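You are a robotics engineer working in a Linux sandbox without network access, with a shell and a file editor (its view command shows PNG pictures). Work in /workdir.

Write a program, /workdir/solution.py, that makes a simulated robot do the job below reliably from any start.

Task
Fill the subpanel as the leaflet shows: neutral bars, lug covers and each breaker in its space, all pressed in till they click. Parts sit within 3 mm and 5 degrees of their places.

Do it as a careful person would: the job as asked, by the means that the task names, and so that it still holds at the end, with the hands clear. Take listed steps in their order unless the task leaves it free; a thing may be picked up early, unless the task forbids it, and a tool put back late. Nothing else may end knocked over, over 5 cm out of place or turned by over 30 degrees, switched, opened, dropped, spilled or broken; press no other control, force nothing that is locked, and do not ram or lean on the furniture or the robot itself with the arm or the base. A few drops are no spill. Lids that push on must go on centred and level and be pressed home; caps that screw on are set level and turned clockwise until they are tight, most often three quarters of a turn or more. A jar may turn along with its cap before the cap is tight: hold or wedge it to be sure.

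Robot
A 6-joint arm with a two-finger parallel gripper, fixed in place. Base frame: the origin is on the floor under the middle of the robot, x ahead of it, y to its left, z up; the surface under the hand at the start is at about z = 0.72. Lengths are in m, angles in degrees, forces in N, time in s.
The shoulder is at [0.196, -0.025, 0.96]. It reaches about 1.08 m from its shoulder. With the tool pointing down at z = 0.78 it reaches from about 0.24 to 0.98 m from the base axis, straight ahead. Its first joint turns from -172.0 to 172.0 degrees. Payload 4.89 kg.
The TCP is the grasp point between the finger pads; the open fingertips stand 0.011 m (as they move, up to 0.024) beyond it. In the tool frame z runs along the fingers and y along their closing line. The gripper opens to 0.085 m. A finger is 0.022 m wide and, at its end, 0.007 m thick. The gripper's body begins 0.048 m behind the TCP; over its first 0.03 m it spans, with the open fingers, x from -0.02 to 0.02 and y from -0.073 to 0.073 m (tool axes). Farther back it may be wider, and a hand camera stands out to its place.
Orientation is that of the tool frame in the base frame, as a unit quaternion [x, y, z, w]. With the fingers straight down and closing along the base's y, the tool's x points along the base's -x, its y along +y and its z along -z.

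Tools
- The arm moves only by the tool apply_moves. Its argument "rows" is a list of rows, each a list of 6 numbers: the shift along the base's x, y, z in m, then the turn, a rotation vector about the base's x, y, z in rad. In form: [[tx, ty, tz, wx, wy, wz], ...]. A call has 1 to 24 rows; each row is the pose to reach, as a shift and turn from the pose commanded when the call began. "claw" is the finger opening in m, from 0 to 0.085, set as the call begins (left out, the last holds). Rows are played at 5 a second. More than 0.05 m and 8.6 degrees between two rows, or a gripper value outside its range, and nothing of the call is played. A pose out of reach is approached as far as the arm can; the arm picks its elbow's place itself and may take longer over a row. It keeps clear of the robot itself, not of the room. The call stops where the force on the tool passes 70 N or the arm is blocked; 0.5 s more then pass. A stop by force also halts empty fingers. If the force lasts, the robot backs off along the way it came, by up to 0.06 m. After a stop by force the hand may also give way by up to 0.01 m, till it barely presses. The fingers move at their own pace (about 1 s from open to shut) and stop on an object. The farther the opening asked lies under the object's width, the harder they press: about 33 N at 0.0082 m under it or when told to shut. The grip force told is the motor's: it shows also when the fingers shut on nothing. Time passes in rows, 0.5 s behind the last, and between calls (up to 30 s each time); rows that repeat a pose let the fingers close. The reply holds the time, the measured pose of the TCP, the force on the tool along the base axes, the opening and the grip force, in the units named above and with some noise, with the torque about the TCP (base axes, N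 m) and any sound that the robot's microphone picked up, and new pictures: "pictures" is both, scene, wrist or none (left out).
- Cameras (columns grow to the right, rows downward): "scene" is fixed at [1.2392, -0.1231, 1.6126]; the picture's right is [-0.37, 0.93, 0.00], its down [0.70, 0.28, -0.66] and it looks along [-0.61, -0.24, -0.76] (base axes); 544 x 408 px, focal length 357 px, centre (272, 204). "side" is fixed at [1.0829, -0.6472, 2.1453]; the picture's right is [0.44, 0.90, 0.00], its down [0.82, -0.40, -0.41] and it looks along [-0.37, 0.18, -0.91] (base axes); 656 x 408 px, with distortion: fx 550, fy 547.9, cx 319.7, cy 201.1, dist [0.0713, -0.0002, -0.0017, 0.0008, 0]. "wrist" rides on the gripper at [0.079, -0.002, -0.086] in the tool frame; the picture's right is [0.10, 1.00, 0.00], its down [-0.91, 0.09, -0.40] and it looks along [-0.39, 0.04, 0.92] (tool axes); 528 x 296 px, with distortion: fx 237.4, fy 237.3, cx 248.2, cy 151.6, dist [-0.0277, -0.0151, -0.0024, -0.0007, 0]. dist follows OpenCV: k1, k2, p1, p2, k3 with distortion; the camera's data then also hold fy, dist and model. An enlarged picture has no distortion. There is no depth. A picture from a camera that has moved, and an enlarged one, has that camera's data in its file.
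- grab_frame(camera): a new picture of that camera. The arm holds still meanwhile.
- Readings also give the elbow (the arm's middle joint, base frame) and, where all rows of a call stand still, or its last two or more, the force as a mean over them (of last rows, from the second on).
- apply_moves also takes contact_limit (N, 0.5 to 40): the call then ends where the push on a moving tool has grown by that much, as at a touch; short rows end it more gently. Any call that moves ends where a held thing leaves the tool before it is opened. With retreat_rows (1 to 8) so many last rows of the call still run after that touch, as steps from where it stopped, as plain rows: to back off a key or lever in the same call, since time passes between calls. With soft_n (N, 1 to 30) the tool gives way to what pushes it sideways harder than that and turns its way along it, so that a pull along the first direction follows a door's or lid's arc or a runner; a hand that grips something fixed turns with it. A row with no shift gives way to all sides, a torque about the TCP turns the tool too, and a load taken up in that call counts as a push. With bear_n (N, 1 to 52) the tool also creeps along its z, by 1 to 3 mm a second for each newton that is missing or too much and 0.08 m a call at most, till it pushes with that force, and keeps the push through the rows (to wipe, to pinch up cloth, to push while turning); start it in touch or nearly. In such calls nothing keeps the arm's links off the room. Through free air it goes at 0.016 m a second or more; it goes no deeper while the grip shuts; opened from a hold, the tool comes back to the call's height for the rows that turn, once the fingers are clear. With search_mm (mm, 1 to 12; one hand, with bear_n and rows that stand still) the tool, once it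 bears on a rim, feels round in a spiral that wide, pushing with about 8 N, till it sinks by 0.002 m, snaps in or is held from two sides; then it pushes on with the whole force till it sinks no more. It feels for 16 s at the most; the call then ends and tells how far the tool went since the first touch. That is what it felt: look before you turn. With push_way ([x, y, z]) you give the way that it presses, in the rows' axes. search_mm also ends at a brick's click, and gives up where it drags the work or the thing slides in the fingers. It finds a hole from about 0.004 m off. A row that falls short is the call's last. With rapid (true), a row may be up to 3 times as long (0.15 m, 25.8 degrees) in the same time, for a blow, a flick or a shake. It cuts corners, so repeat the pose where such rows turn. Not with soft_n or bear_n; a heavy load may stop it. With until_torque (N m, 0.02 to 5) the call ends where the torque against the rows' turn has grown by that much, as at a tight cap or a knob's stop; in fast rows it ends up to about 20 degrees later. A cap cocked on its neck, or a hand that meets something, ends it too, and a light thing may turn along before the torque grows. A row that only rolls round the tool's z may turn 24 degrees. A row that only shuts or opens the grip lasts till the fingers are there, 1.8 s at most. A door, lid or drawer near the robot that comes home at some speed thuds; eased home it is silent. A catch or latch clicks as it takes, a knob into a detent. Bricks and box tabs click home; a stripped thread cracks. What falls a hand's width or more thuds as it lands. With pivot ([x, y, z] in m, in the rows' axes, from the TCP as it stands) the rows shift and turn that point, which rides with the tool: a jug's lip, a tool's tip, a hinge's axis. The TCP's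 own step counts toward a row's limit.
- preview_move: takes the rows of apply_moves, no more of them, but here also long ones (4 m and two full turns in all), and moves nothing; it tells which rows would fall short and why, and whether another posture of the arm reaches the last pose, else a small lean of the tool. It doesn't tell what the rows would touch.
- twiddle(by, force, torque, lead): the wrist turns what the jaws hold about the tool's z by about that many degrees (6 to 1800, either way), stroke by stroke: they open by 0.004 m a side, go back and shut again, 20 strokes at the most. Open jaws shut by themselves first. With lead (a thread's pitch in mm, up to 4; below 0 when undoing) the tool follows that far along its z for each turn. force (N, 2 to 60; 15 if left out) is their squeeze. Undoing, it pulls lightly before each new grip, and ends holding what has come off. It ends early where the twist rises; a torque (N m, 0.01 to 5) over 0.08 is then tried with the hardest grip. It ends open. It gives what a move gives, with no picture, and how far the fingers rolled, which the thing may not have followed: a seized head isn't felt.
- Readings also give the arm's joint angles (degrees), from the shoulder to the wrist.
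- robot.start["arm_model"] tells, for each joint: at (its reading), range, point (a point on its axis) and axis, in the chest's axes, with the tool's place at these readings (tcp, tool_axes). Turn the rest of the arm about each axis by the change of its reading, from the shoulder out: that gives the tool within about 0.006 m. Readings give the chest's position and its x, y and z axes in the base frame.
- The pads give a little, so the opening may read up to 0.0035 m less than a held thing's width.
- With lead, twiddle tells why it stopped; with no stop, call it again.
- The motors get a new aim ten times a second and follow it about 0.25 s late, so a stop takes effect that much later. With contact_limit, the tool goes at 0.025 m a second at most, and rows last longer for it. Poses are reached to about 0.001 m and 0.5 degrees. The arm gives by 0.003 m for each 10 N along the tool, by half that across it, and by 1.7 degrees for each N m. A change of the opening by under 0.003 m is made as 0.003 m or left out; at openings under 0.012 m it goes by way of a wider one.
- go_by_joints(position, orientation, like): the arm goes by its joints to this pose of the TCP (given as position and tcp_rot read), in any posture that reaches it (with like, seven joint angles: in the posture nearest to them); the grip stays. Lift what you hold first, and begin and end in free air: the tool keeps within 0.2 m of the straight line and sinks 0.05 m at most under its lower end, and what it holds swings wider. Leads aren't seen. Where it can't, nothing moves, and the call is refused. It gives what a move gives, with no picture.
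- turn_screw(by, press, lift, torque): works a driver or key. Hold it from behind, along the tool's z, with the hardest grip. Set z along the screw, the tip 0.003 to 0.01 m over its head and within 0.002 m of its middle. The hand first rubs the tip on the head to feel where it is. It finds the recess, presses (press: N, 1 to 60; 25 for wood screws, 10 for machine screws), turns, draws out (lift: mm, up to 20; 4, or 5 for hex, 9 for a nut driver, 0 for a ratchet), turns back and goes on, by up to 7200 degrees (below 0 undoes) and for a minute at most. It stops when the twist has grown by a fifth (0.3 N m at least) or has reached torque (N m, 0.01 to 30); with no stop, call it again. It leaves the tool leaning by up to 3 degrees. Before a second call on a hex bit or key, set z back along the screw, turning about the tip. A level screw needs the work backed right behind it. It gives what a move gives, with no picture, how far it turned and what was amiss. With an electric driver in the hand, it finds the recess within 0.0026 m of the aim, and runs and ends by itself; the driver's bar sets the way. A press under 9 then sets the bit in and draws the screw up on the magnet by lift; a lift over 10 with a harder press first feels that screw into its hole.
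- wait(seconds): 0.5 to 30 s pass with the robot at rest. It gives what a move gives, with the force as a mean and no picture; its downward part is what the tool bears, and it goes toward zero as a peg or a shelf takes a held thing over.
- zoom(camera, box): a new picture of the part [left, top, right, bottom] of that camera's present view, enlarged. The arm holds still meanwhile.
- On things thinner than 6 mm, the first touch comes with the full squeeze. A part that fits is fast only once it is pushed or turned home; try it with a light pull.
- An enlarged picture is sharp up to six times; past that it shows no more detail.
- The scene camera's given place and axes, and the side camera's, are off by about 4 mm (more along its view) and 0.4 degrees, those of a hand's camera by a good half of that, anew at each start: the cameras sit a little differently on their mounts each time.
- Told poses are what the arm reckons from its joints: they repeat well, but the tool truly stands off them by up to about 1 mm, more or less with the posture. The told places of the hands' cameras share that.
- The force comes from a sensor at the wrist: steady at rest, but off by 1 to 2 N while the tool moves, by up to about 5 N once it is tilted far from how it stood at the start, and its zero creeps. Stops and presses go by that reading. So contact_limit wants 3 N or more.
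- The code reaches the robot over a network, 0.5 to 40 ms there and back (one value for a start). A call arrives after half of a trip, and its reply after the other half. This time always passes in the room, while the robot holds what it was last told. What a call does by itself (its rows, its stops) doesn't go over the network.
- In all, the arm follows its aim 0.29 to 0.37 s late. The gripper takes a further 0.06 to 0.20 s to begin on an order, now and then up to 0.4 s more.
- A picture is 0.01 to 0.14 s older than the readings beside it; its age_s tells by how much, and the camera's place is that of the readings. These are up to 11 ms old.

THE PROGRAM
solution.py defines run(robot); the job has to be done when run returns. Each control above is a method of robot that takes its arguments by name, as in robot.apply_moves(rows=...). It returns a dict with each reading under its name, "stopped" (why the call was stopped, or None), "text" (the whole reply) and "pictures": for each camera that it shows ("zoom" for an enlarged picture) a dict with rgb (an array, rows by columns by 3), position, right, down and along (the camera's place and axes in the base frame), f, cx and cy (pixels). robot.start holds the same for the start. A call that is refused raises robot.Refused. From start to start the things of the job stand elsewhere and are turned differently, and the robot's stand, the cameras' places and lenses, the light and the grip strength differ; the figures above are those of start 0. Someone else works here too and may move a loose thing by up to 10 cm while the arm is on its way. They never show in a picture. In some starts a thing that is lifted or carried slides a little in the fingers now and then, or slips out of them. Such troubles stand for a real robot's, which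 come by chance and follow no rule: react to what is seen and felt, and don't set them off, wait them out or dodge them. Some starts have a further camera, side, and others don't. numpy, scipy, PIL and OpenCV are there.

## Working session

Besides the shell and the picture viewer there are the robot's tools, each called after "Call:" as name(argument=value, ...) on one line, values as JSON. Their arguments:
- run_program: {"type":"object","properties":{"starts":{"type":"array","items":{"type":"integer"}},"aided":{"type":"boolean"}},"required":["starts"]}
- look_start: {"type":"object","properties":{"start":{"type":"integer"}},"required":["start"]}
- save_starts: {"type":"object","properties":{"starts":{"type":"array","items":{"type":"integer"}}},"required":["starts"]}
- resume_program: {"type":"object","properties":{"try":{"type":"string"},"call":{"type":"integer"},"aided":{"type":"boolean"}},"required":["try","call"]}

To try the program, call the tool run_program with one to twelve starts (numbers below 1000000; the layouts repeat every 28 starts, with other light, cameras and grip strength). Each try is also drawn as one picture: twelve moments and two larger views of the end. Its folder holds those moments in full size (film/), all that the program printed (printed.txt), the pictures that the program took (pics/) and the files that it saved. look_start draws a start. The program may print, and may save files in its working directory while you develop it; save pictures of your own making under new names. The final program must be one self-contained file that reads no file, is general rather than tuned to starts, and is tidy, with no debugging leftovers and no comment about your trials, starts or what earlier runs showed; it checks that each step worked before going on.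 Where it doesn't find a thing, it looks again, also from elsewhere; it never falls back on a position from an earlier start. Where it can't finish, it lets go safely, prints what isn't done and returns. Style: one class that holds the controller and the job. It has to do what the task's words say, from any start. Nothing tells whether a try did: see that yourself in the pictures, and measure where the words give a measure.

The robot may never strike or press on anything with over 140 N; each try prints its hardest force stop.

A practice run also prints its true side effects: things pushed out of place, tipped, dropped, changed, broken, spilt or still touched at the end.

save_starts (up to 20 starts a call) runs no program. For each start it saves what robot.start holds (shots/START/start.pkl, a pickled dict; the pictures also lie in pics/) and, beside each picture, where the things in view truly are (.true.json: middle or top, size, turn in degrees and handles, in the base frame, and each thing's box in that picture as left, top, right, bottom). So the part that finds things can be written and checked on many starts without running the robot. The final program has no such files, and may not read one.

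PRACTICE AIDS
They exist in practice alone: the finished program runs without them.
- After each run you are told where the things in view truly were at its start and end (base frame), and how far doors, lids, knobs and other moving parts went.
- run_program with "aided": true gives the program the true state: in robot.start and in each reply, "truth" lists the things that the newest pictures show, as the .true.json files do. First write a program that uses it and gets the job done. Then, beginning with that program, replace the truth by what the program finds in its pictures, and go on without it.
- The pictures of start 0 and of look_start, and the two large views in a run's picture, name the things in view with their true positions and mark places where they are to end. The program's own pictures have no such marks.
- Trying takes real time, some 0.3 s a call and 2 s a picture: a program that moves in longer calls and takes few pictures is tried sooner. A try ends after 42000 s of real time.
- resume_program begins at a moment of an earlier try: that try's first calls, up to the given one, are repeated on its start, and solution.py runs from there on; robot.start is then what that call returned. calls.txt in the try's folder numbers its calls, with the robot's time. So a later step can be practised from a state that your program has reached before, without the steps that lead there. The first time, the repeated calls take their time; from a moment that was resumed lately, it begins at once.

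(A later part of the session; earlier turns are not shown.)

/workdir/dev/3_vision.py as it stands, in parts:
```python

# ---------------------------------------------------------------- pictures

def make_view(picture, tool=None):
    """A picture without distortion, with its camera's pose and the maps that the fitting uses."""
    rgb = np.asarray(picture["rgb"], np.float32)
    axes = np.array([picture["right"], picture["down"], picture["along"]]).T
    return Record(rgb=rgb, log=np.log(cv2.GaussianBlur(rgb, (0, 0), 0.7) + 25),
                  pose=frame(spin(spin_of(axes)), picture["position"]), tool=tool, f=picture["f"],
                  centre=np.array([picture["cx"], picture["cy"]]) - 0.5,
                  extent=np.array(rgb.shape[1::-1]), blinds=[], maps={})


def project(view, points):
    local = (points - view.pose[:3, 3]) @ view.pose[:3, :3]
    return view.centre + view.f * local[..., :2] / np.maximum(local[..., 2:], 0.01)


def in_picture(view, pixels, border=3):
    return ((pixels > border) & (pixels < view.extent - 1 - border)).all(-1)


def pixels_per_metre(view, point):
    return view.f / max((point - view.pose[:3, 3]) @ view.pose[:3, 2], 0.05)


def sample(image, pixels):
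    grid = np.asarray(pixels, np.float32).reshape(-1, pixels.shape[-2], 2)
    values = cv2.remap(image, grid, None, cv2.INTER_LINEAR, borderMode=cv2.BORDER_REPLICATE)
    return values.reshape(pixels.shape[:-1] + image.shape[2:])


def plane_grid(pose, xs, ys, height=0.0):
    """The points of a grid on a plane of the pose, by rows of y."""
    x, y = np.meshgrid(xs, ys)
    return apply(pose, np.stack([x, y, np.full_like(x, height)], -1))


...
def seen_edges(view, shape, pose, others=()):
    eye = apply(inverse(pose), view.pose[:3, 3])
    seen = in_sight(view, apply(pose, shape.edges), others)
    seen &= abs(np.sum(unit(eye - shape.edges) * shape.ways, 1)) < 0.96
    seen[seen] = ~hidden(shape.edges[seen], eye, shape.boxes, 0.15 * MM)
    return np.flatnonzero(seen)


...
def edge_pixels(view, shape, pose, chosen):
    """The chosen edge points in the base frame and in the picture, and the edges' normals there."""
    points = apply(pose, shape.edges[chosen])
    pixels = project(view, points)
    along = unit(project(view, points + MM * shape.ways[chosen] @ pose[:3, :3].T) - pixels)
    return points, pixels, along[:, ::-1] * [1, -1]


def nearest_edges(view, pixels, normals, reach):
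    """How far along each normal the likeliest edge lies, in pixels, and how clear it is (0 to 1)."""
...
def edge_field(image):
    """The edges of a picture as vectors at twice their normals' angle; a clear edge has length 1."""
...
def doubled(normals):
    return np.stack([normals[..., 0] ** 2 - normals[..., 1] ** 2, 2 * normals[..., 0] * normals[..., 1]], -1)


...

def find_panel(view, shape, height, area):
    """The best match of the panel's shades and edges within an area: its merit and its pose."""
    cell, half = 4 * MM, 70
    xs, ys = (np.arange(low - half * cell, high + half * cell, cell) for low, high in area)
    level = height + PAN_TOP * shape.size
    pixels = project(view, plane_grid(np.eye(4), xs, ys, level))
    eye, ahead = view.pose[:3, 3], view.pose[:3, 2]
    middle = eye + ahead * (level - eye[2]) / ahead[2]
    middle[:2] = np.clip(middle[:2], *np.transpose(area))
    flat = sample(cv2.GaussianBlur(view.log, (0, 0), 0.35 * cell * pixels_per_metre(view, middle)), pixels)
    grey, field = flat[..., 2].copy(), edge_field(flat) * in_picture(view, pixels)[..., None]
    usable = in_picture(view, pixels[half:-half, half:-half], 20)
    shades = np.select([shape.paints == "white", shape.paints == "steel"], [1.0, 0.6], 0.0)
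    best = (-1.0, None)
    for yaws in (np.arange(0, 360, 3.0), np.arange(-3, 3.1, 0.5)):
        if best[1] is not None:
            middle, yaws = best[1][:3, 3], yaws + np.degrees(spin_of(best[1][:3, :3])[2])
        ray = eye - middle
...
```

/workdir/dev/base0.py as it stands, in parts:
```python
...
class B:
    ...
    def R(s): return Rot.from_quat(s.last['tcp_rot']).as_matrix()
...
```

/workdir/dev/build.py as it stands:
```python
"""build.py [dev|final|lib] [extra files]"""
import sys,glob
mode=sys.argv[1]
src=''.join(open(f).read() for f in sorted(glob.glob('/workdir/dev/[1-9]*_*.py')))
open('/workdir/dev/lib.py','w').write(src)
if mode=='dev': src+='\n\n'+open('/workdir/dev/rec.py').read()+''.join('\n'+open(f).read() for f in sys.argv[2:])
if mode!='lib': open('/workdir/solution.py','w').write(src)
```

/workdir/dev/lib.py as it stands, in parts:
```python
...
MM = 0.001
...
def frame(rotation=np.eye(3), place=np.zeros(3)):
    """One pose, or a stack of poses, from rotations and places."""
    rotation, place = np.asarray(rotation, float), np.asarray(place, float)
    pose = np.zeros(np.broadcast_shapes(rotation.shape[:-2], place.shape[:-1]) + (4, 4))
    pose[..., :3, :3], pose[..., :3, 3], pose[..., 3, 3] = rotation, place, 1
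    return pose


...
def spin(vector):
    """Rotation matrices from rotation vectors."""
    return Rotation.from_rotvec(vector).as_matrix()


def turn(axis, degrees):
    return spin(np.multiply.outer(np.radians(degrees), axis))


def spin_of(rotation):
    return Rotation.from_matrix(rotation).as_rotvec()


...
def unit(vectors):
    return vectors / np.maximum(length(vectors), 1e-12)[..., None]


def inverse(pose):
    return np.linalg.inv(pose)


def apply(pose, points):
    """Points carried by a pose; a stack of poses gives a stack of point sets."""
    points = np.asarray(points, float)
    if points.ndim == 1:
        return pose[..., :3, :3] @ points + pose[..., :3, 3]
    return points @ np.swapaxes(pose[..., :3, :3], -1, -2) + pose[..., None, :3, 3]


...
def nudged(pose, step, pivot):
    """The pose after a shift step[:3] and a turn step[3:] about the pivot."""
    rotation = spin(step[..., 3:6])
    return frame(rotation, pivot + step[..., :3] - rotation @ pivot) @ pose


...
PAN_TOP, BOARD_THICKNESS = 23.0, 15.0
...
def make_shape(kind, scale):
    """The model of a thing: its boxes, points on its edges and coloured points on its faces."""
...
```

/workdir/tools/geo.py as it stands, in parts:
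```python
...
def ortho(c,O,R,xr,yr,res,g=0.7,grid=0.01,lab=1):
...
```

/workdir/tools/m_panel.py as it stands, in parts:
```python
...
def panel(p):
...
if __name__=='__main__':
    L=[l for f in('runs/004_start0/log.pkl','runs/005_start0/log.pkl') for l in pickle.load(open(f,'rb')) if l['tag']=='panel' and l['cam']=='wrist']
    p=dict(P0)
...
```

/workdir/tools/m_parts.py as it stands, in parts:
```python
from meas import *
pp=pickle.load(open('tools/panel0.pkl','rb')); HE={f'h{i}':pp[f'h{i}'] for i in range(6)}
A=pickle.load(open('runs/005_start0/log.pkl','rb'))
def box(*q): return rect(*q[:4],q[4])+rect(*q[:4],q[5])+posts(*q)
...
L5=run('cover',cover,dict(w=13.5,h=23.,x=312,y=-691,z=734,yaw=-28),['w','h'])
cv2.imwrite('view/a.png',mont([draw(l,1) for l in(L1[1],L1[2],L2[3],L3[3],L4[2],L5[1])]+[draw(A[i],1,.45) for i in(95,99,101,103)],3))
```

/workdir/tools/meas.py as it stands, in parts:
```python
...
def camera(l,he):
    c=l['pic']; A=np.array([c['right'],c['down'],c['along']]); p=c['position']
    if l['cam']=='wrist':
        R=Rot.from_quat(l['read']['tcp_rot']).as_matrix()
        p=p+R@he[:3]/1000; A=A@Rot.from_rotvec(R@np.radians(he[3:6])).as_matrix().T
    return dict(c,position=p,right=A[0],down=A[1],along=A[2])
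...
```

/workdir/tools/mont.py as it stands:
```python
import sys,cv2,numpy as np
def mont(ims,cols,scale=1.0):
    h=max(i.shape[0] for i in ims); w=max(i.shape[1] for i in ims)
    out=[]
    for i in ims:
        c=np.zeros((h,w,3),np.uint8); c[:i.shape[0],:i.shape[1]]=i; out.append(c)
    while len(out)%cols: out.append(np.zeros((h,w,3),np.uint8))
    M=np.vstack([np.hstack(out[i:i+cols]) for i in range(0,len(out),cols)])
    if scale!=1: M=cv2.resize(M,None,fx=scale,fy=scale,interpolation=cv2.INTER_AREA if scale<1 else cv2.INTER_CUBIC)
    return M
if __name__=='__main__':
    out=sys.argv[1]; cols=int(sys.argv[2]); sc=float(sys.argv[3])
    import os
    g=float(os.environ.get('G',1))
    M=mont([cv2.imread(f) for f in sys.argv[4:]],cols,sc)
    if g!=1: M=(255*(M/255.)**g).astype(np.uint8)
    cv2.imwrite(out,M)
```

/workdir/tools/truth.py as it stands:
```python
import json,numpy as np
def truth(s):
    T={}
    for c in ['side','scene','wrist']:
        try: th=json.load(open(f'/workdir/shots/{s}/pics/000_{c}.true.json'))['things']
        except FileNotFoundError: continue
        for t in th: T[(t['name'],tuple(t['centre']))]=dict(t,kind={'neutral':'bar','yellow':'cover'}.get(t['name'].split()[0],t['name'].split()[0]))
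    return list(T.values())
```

```bash
cd /workdir && python3 - <<'E'
s=open('dev/3_vision.py').read()
s=s.replace('''def find_panel(view, shape, height, area):
    """The best match of the panel's shades and edges within an area: its merit and its pose."""
    cell, half = 4 * MM, 70
    xs, ys = (np.arange(low - half * cell, high + half * cell, cell) for low, high in area)
    level = height + PAN_TOP * shape.size
    pixels = project(view, plane_grid(np.eye(4), xs, ys, level))
    eye, ahead = view.pose[:3, 3], view.pose[:3, 2]
    middle = eye + ahead * (level - eye[2]) / ahead[2]
    middle[:2] = np.clip(middle[:2], *np.transpose(area))
''','''def find_panel(view, shape, near, reach):
    """The best match of the panel's shades and edges around a point of the board: merit and pose."""
    cell, half = 4 * MM, 70
    xs, ys = (np.arange(-reach - half * cell, reach + half * cell, cell) + at for at in near[:2])
    middle, eye = near + PAN_TOP * shape.size * Z, view.pose[:3, 3]
    height, level = near[2], middle[2]
    pixels = project(view, plane_grid(np.eye(4), xs, ys, level))
''')
s+='''

# ---------------------------------------------------------------- fitting

def blurred_field(view, blur):
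    """The edge field, smoothed by about so many pixels."""
    level = int(np.clip(round(np.log2(blur)), 0, 4))
    if ("field", level) not in view.maps:
        if "field" not in view.maps:
            view.maps["field"] = edge_field(view.log)
        sigma = 2.0 ** level
        view.maps["field", level] = cv2.GaussianBlur(view.maps["field"], (0, 0), sigma) * np.float32(1.4 * sigma)
    return view.maps["field", level]


def climb(merit, pose, pivot, spread, rounds, count=160):
    """Searches the poses around one for the highest merit, by drawing ever closer round the best."""
    random = np.random.default_rng(0)
    mean, cover = np.zeros(6), np.diag(np.square(spread) + 1e-12) if np.ndim(spread) == 1 else spread
    best = mean
    for _ in range(rounds):
        steps = mean + random.standard_normal((count, 6)) @ np.linalg.cholesky(cover).T
        steps[:2] = best, mean
        elite = steps[np.argsort(-merit(nudged(pose, steps, pivot)))[:count // 10]]
        cover = 0.25 * cover + 0.75 * (elite - mean).T @ (elite - mean) / len(elite)
        best, mean = elite[0], elite.mean(0)
    return nudged(pose, best, pivot)


def edge_merit(shape, pose, views, blur, others=(), most=120):
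    """A function that rates stacks of poses near this one by how well their edges show."""
    terms = []
    for view in views:
        chosen = seen_edges(view, shape, pose, others)
        if len(chosen) > 5:
            stride = 1 + len(chosen) // most
            points, _, normals = edge_pixels(view, shape, pose, chosen[::stride])
            field = blurred_field(view, blur * pixels_per_metre(view, points.mean(0)))
            terms.append((view, field, shape.edges[chosen[::stride]], doubled(normals), stride))
    total = max(1, sum(len(term[2]) * term[4] for term in terms))

    def merit(poses):
        rating = np.zeros(len(poses))
        for view, field, points, ways, weight in terms:
            match = np.sum(sample(field, project(view, apply(poses, points))) * ways, -1)
            rating += weight * np.minimum(match, 1).sum(-1)
        return rating / total
    return merit


def edge_equations(view, shape, pose, reach, others=()):
    """For each edge point in sight: where it is, which way and how far it should move, and a weight."""
    chosen = seen_edges(view, shape, pose, others)
    if len(chosen) < 3:
        return np.zeros((0, 3)), np.zeros((0, 3)), np.zeros(0), np.zeros(0)
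    points, pixels, normals = edge_pixels(view, shape, pose, chosen)
    density = view.f / ((points - view.pose[:3, 3]) @ view.pose[:3, 2])
    span = max(2, round(reach * np.median(density)))
    offsets, clarity = nearest_edges(view, pixels, normals, span)
    ways = np.column_stack([normals, -np.sum(normals * (pixels - view.centre), 1) / view.f]) @ view.pose[:3, :3].T
    weights = clarity / (1 + (offsets / (0.3 * span)) ** 2) / (1 + (1.5 / MM / density) ** 2)
    return points, ways, offsets / density, weights


def refine(shape, pose, views, reaches, others=(), freedom=np.eye(6)):
    """Draws a pose onto the edges in the pictures; freedom's columns are the motions allowed."""
    for reach in reaches:
        pivot = apply(pose, shape.centre)
        points, ways, gaps, weights = map(np.concatenate, zip(*(
            edge_equations(view, shape, pose, reach * MM, others) for view in views)))
        rows = np.hstack([ways, np.cross(points - pivot, ways)]) @ freedom
        damping = freedom.T @ np.diag([0.3] * 3 + [0.3 * 0.02 ** 2] * 3) @ freedom
        step = np.linalg.solve(rows.T * weights @ rows + damping, rows.T @ (weights * gaps))
        pose = nudged(pose, freedom @ step, pivot)
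    return pose


def edge_support(shape, pose, views, others=()):
    """The share of the edges in sight that the pictures show in their place, and their number."""
    found = []
    for view in views:
        chosen = seen_edges(view, shape, pose, others)
        if len(chosen) >= 3:
            points, pixels, normals = edge_pixels(view, shape, pose, chosen)
            slack = np.hypot(0.8, 0.6 * MM * pixels_per_metre(view, points.mean(0)))
            offsets, clarity = nearest_edges(view, pixels, normals, max(2, round(1.5 * slack)))
            field = sample(blurred_field(view, 1), pixels + offsets[:, None] * normals)
            aligned = np.sum(unit(field) * doubled(normals), 1) > 0.7
            found.append(aligned * np.minimum(2 * clarity, 1) * np.exp(-(offsets / slack) ** 4))
    found = np.concatenate(found) if found else np.zeros(0)
    return found.sum() / max(len(found), 1), len(found)


def adjust(pose, scale, views, reaches, mount, move_panel=True):
    """Fits a camera's error on its mount, and the panel's pose and scale, to pictures of the panel."""
    doubt = np.array([0.02] * 3 + [0.1, 0.05] + [0.003] * 3 + [0.005] * 3)
    doubt[:5] *= 1 if move_panel else 1e-5
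    for reach in reaches:
        shape, normal, right = make_shape("panel", scale), np.diag((2 * MM / doubt) ** 2), np.zeros(11)
        right[5:] = -normal[5:, 5:] @ np.r_[mount[:3, 3], spin_of(mount[:3, :3])]
        for view in views:
            points, ways, gaps, weights = edge_equations(view, shape, pose, reach * MM)
            arms, axes = points - pose[:3, 3], view.pose[:3, :3]
            rows = np.column_stack([ways, np.cross(arms, ways)[:, 2], np.sum(arms * ways, 1),
                                    -ways @ axes, -np.cross(points - view.pose[:3, 3], ways) @ axes])
            normal, right = normal + rows.T * weights @ rows, right + rows.T @ (weights * gaps)
        step = np.linalg.solve(normal, right)
        pose, scale = nudged(pose, np.r_[step[:3], 0, 0, step[3]], pose[:3, 3]), scale * (1 + step[4])
        change = frame(spin(step[8:]), step[5:8])
        mount = mount @ change
        for view in views:
            view.pose = view.pose @ change
    return pose, scale, mount
'''
open('dev/3_vision.py','w').write(s)
E
python3 dev/build.py lib; cat > /tmp/e.py <<'E'
import sys,pickle,time,json; sys.path[:0]=['dev','tools']
from geo import ortho,Rot
from mont import mont
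from lib import *
np.set_printoptions(precision=1,suppress=True)
L=pickle.load(open('runs/005_start0/log.pkl','rb'))
T=frame(turn(Z,50.84),[.65143,-.40731,.734]); sh=make_shape('panel',.965); M={}
for c in('scene','side'):
    V=[make_view(l['pic']) for l in L if l['cam']==c and l['tag']=='panel']
    P=T
    for b in(6,3,1.5): P=climb(edge_merit(sh,P,V,b*MM,most=400),P,T[:3,3],np.array([2,2,0,0,0,2])*b*MM,5)
    m=inverse(V[0].pose)@T@inverse(P)@V[0].pose
    for v in V: v.pose=v.pose@m
    _,_,M[c]=adjust(T,.965,V,[3,2,2,1.5,1,1],m,False); print(c,M[c][:3,3]*1000,np.degrees(spin_of(M[c][:3,:3]))*10,edge_support(sh,T,V))
def fix(pic,c):
    p=make_view(pic).pose@M[c]; return dict(pic,position=p[:3,3],right=p[:3,0],down=p[:3,1],along=p[:3,2])
ims=[]
for i in(96,100,104):
    r=L[i]['read']; R=Rot.from_quat(r['tcp_rot']).as_matrix(); pic=fix(L[i]['pic'],'scene'); d=R.T@(pic['position']-r['position']); print(d*100)
    ims.append(ortho(pic,r['position']+R[:,0]*.011*np.sign(d[0]),np.stack([R[:,1],-R[:,2]],1),(-.08,.08),(-.03,.1),.00032,g=.45,lab=2))
cv2.imwrite('view/a.png',mont(ims,3))
S=pickle.load(open('shots/0/start.pkl','rb'))['pictures']
def J(n):
    j=json.load(open(f'runs/003_start0/pics/{n:03d}_zoom.json')); return dict({k:np.array(v) for k,v in j.items()},rgb=cv2.imread(f'runs/003_start0/pics/{n:03d}_zoom.png')[...,::-1])
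# leaflet plane by photo-consistency between the side zoom and a calibrated wrist view
import meas
A=pickle.load(open('runs/004_start0/log.pkl','rb')); pp=pickle.load(open('tools/panel0.pkl','rb'))
w=make_view(meas.camera(A[12],np.array([pp[f'h{i}'] for i in range(6)]))); sd=make_view(fix(J(1),'side')); sc=make_view(fix(S['scene'],'scene'))
best=[]
for ang in np.arange(54,66,.5):
  for y0 in np.arange(165,195,1.):
    F=T@frame(turn(X,ang),[0,y0*MM,.055]); G=plane_grid(F,np.arange(-.2,.2,.003),np.arange(.01,.28,.003))
    a=sample(cv2.GaussianBlur(sd.log[...,1],(0,0),2),project(sd,G)); tot=0
    for v in(w,sc):
        px=project(v,G); k=in_picture(v,px); tot+=np.corrcoef(a[k],sample(v.log[...,1].copy(),px)[k])[0,1]
    best.append((tot,ang,y0))
print(sorted(best)[-3:]); _,ang,y0=max(best); F=T@frame(turn(X,ang),[0,y0*MM,.055])
cv2.imwrite('view/b.png',ortho(fix(J(1),'side'),F[:3,3],F[:3,:3],(-.24,.24),(-.03,.33),.0004,grid=.02))
E
python3 /tmp/e.py
```

```text
scene [-0.2  0.4 -3. ] [-3.5  2.3  1.4] (np.float64(0.6767490259112312), 4496)
side [ 1.6 -0.2 -5.4] [-1.3  1.3 -0. ] (np.float64(0.7140172111112171), 4864)
[-31.6 -25.2 -53.1]
[-31.6 -25.2 -53.1]
[-31.6 -25.2 -53.1]
[(np.float64(1.6676384067712022), np.float64(60.5), np.float64(175.0)), (np.float64(1.6682227574380617), np.float64(61.0), np.float64(175.0)), (np.float64(1.6700365426193347), np.float64(60.5), np.float64(174.0))]
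```

View /workdir/view/a.png

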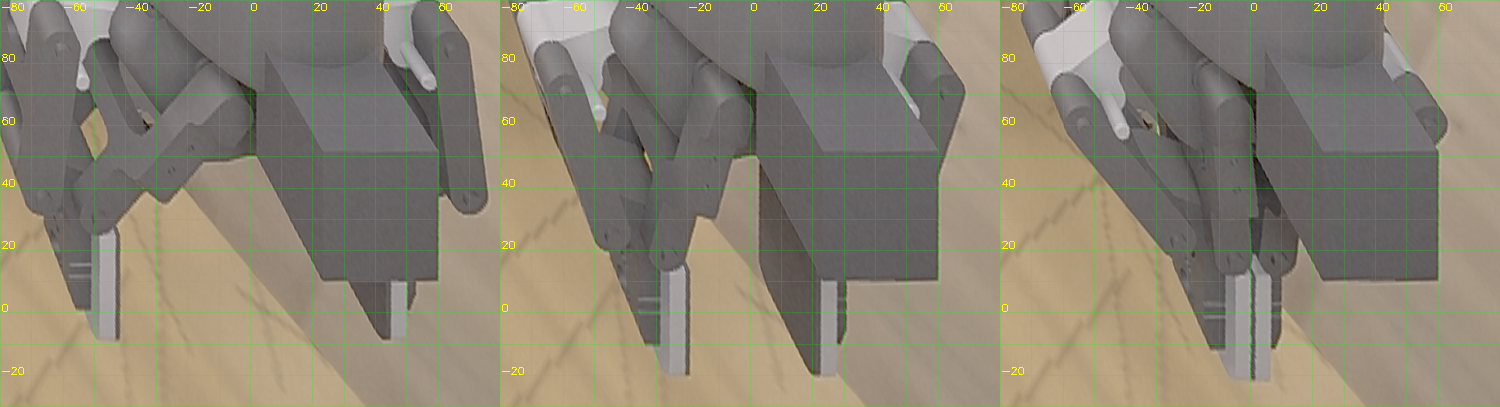

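View /workdir/view/b.png

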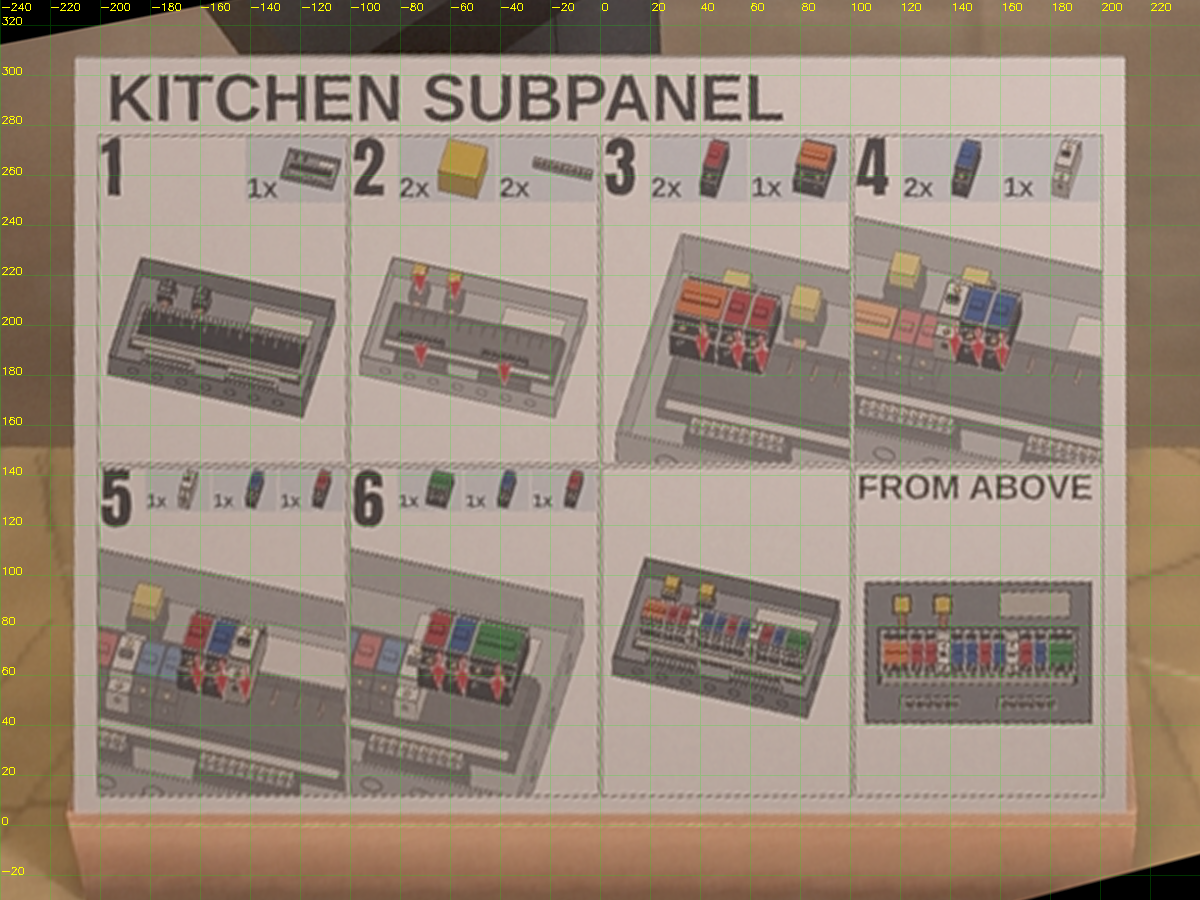

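```bash
cd /workdir && cat > /tmp/e.py <<'E'
import sys,pickle,time,json; sys.path[:0]=['dev','tools']
from geo import ortho,Rot
from mont import mont
from lib import *
from truth import truth
np.set_printoptions(precision=0,suppress=True)
CO=pickle.load(open('tools/coarse.pkl','rb')); ims=[];tb=[];out={}
for s in range(28):
    d=pickle.load(open(f'shots/{s}/start.pkl','rb')); _,z,k=CO[s]; sh=make_shape('panel',k)
    for cam in('scene','side'):
        pic=d['pictures'][cam]
        if 'dist' in pic:
            K=np.array([[pic['f'],0,pic['cx']-.5],[0,pic['fy'],pic['cy']-.5],[0,0,1]]); K2=K.copy(); K2[1,1]=pic['f']
            pic=dict(pic,rgb=cv2.undistort(pic['rgb'],K,pic['dist'],None,K2),fy=pic['f'])
        v=make_view(pic); e,a=v.pose[:3,3],v.pose[:3,2]; near=e+a*(z-e[2])/a[2]
        m,T=find_panel(v,sh,near,.3)
        T=refine(sh,T,[v],[5,5,4,4],freedom=np.eye(6)[:,[0,1,5]])
        if cam=='scene':
            F=T@frame(turn(X,60),[0,.177,.060]); im=ortho(pic,F[:3,3],F[:3,:3],(-.27,.27),(-.05,.35),.002,grid=0)
            cv2.rectangle(im,(30,26),(240,175),(0,255,0)); cv2.putText(im,f'{s} {k:.2f}',(2,12),0,.45,(0,255,255)); ims.append(im); out[s]=(T,z,k)
            print(s,round(float(m),2),apply(inverse(T),near)[:2]*1000,end='; ')
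        else:
            im=ortho(pic,T[:3,3]-[0,0,.014],T[:3,:3],(-.75,.75),(-.3,.5),.004,grid=0)
            cv2.rectangle(im,(38,33),(338,177),(0,255,0)); cv2.putText(im,f'{s} {k:.2f}',(2,12),0,.45,(0,255,255)); tb.append(im)
pickle.dump(out,open('tools/coarse.pkl','wb'))
cv2.imwrite('view/a.jpg',mont(ims,7)); cv2.imwrite('view/b.jpg',mont(tb,5))
E
python3 /tmp/e.py
```

```text
0 0.17 [-63.  98.]; 1 0.15 [-20.  27.]; 2 0.16 [-31.  11.]; 3 0.14 [24.  2.]; 4 0.17 [-47. -27.]; 5 0.17 [14. 86.]; 6 0.17 [ 1. 52.]; 7 0.16 [-42.  35.]; 8 0.15 [10. 41.]; 9 0.17 [-22.  81.]; 10 0.15 [-43. 145.]; 11 0.16 [-60.  22.]; 12 0.16 [-10.  18.]; 13 0.19 [-65. 117.]; 14 0.16 [107.  -2.]; 15 0.18 [-136.   22.]; 16 0.15 [-26.  42.]; 17 0.18 [  8. -35.]; 18 0.16 [-68. 234.]; 19 0.15 [66. 67.]; 20 0.17 [-15.  13.]; 21 0.15 [23. 47.]; 22 0.15 [57. -6.]; 23 0.18 [-41.  82.]; 24 0.17 [-18.  87.]; 25 0.16 [-15.  40.]; 26 0.16 [-18.   9.]; 27 0.19 [-146.   61.]; 
```

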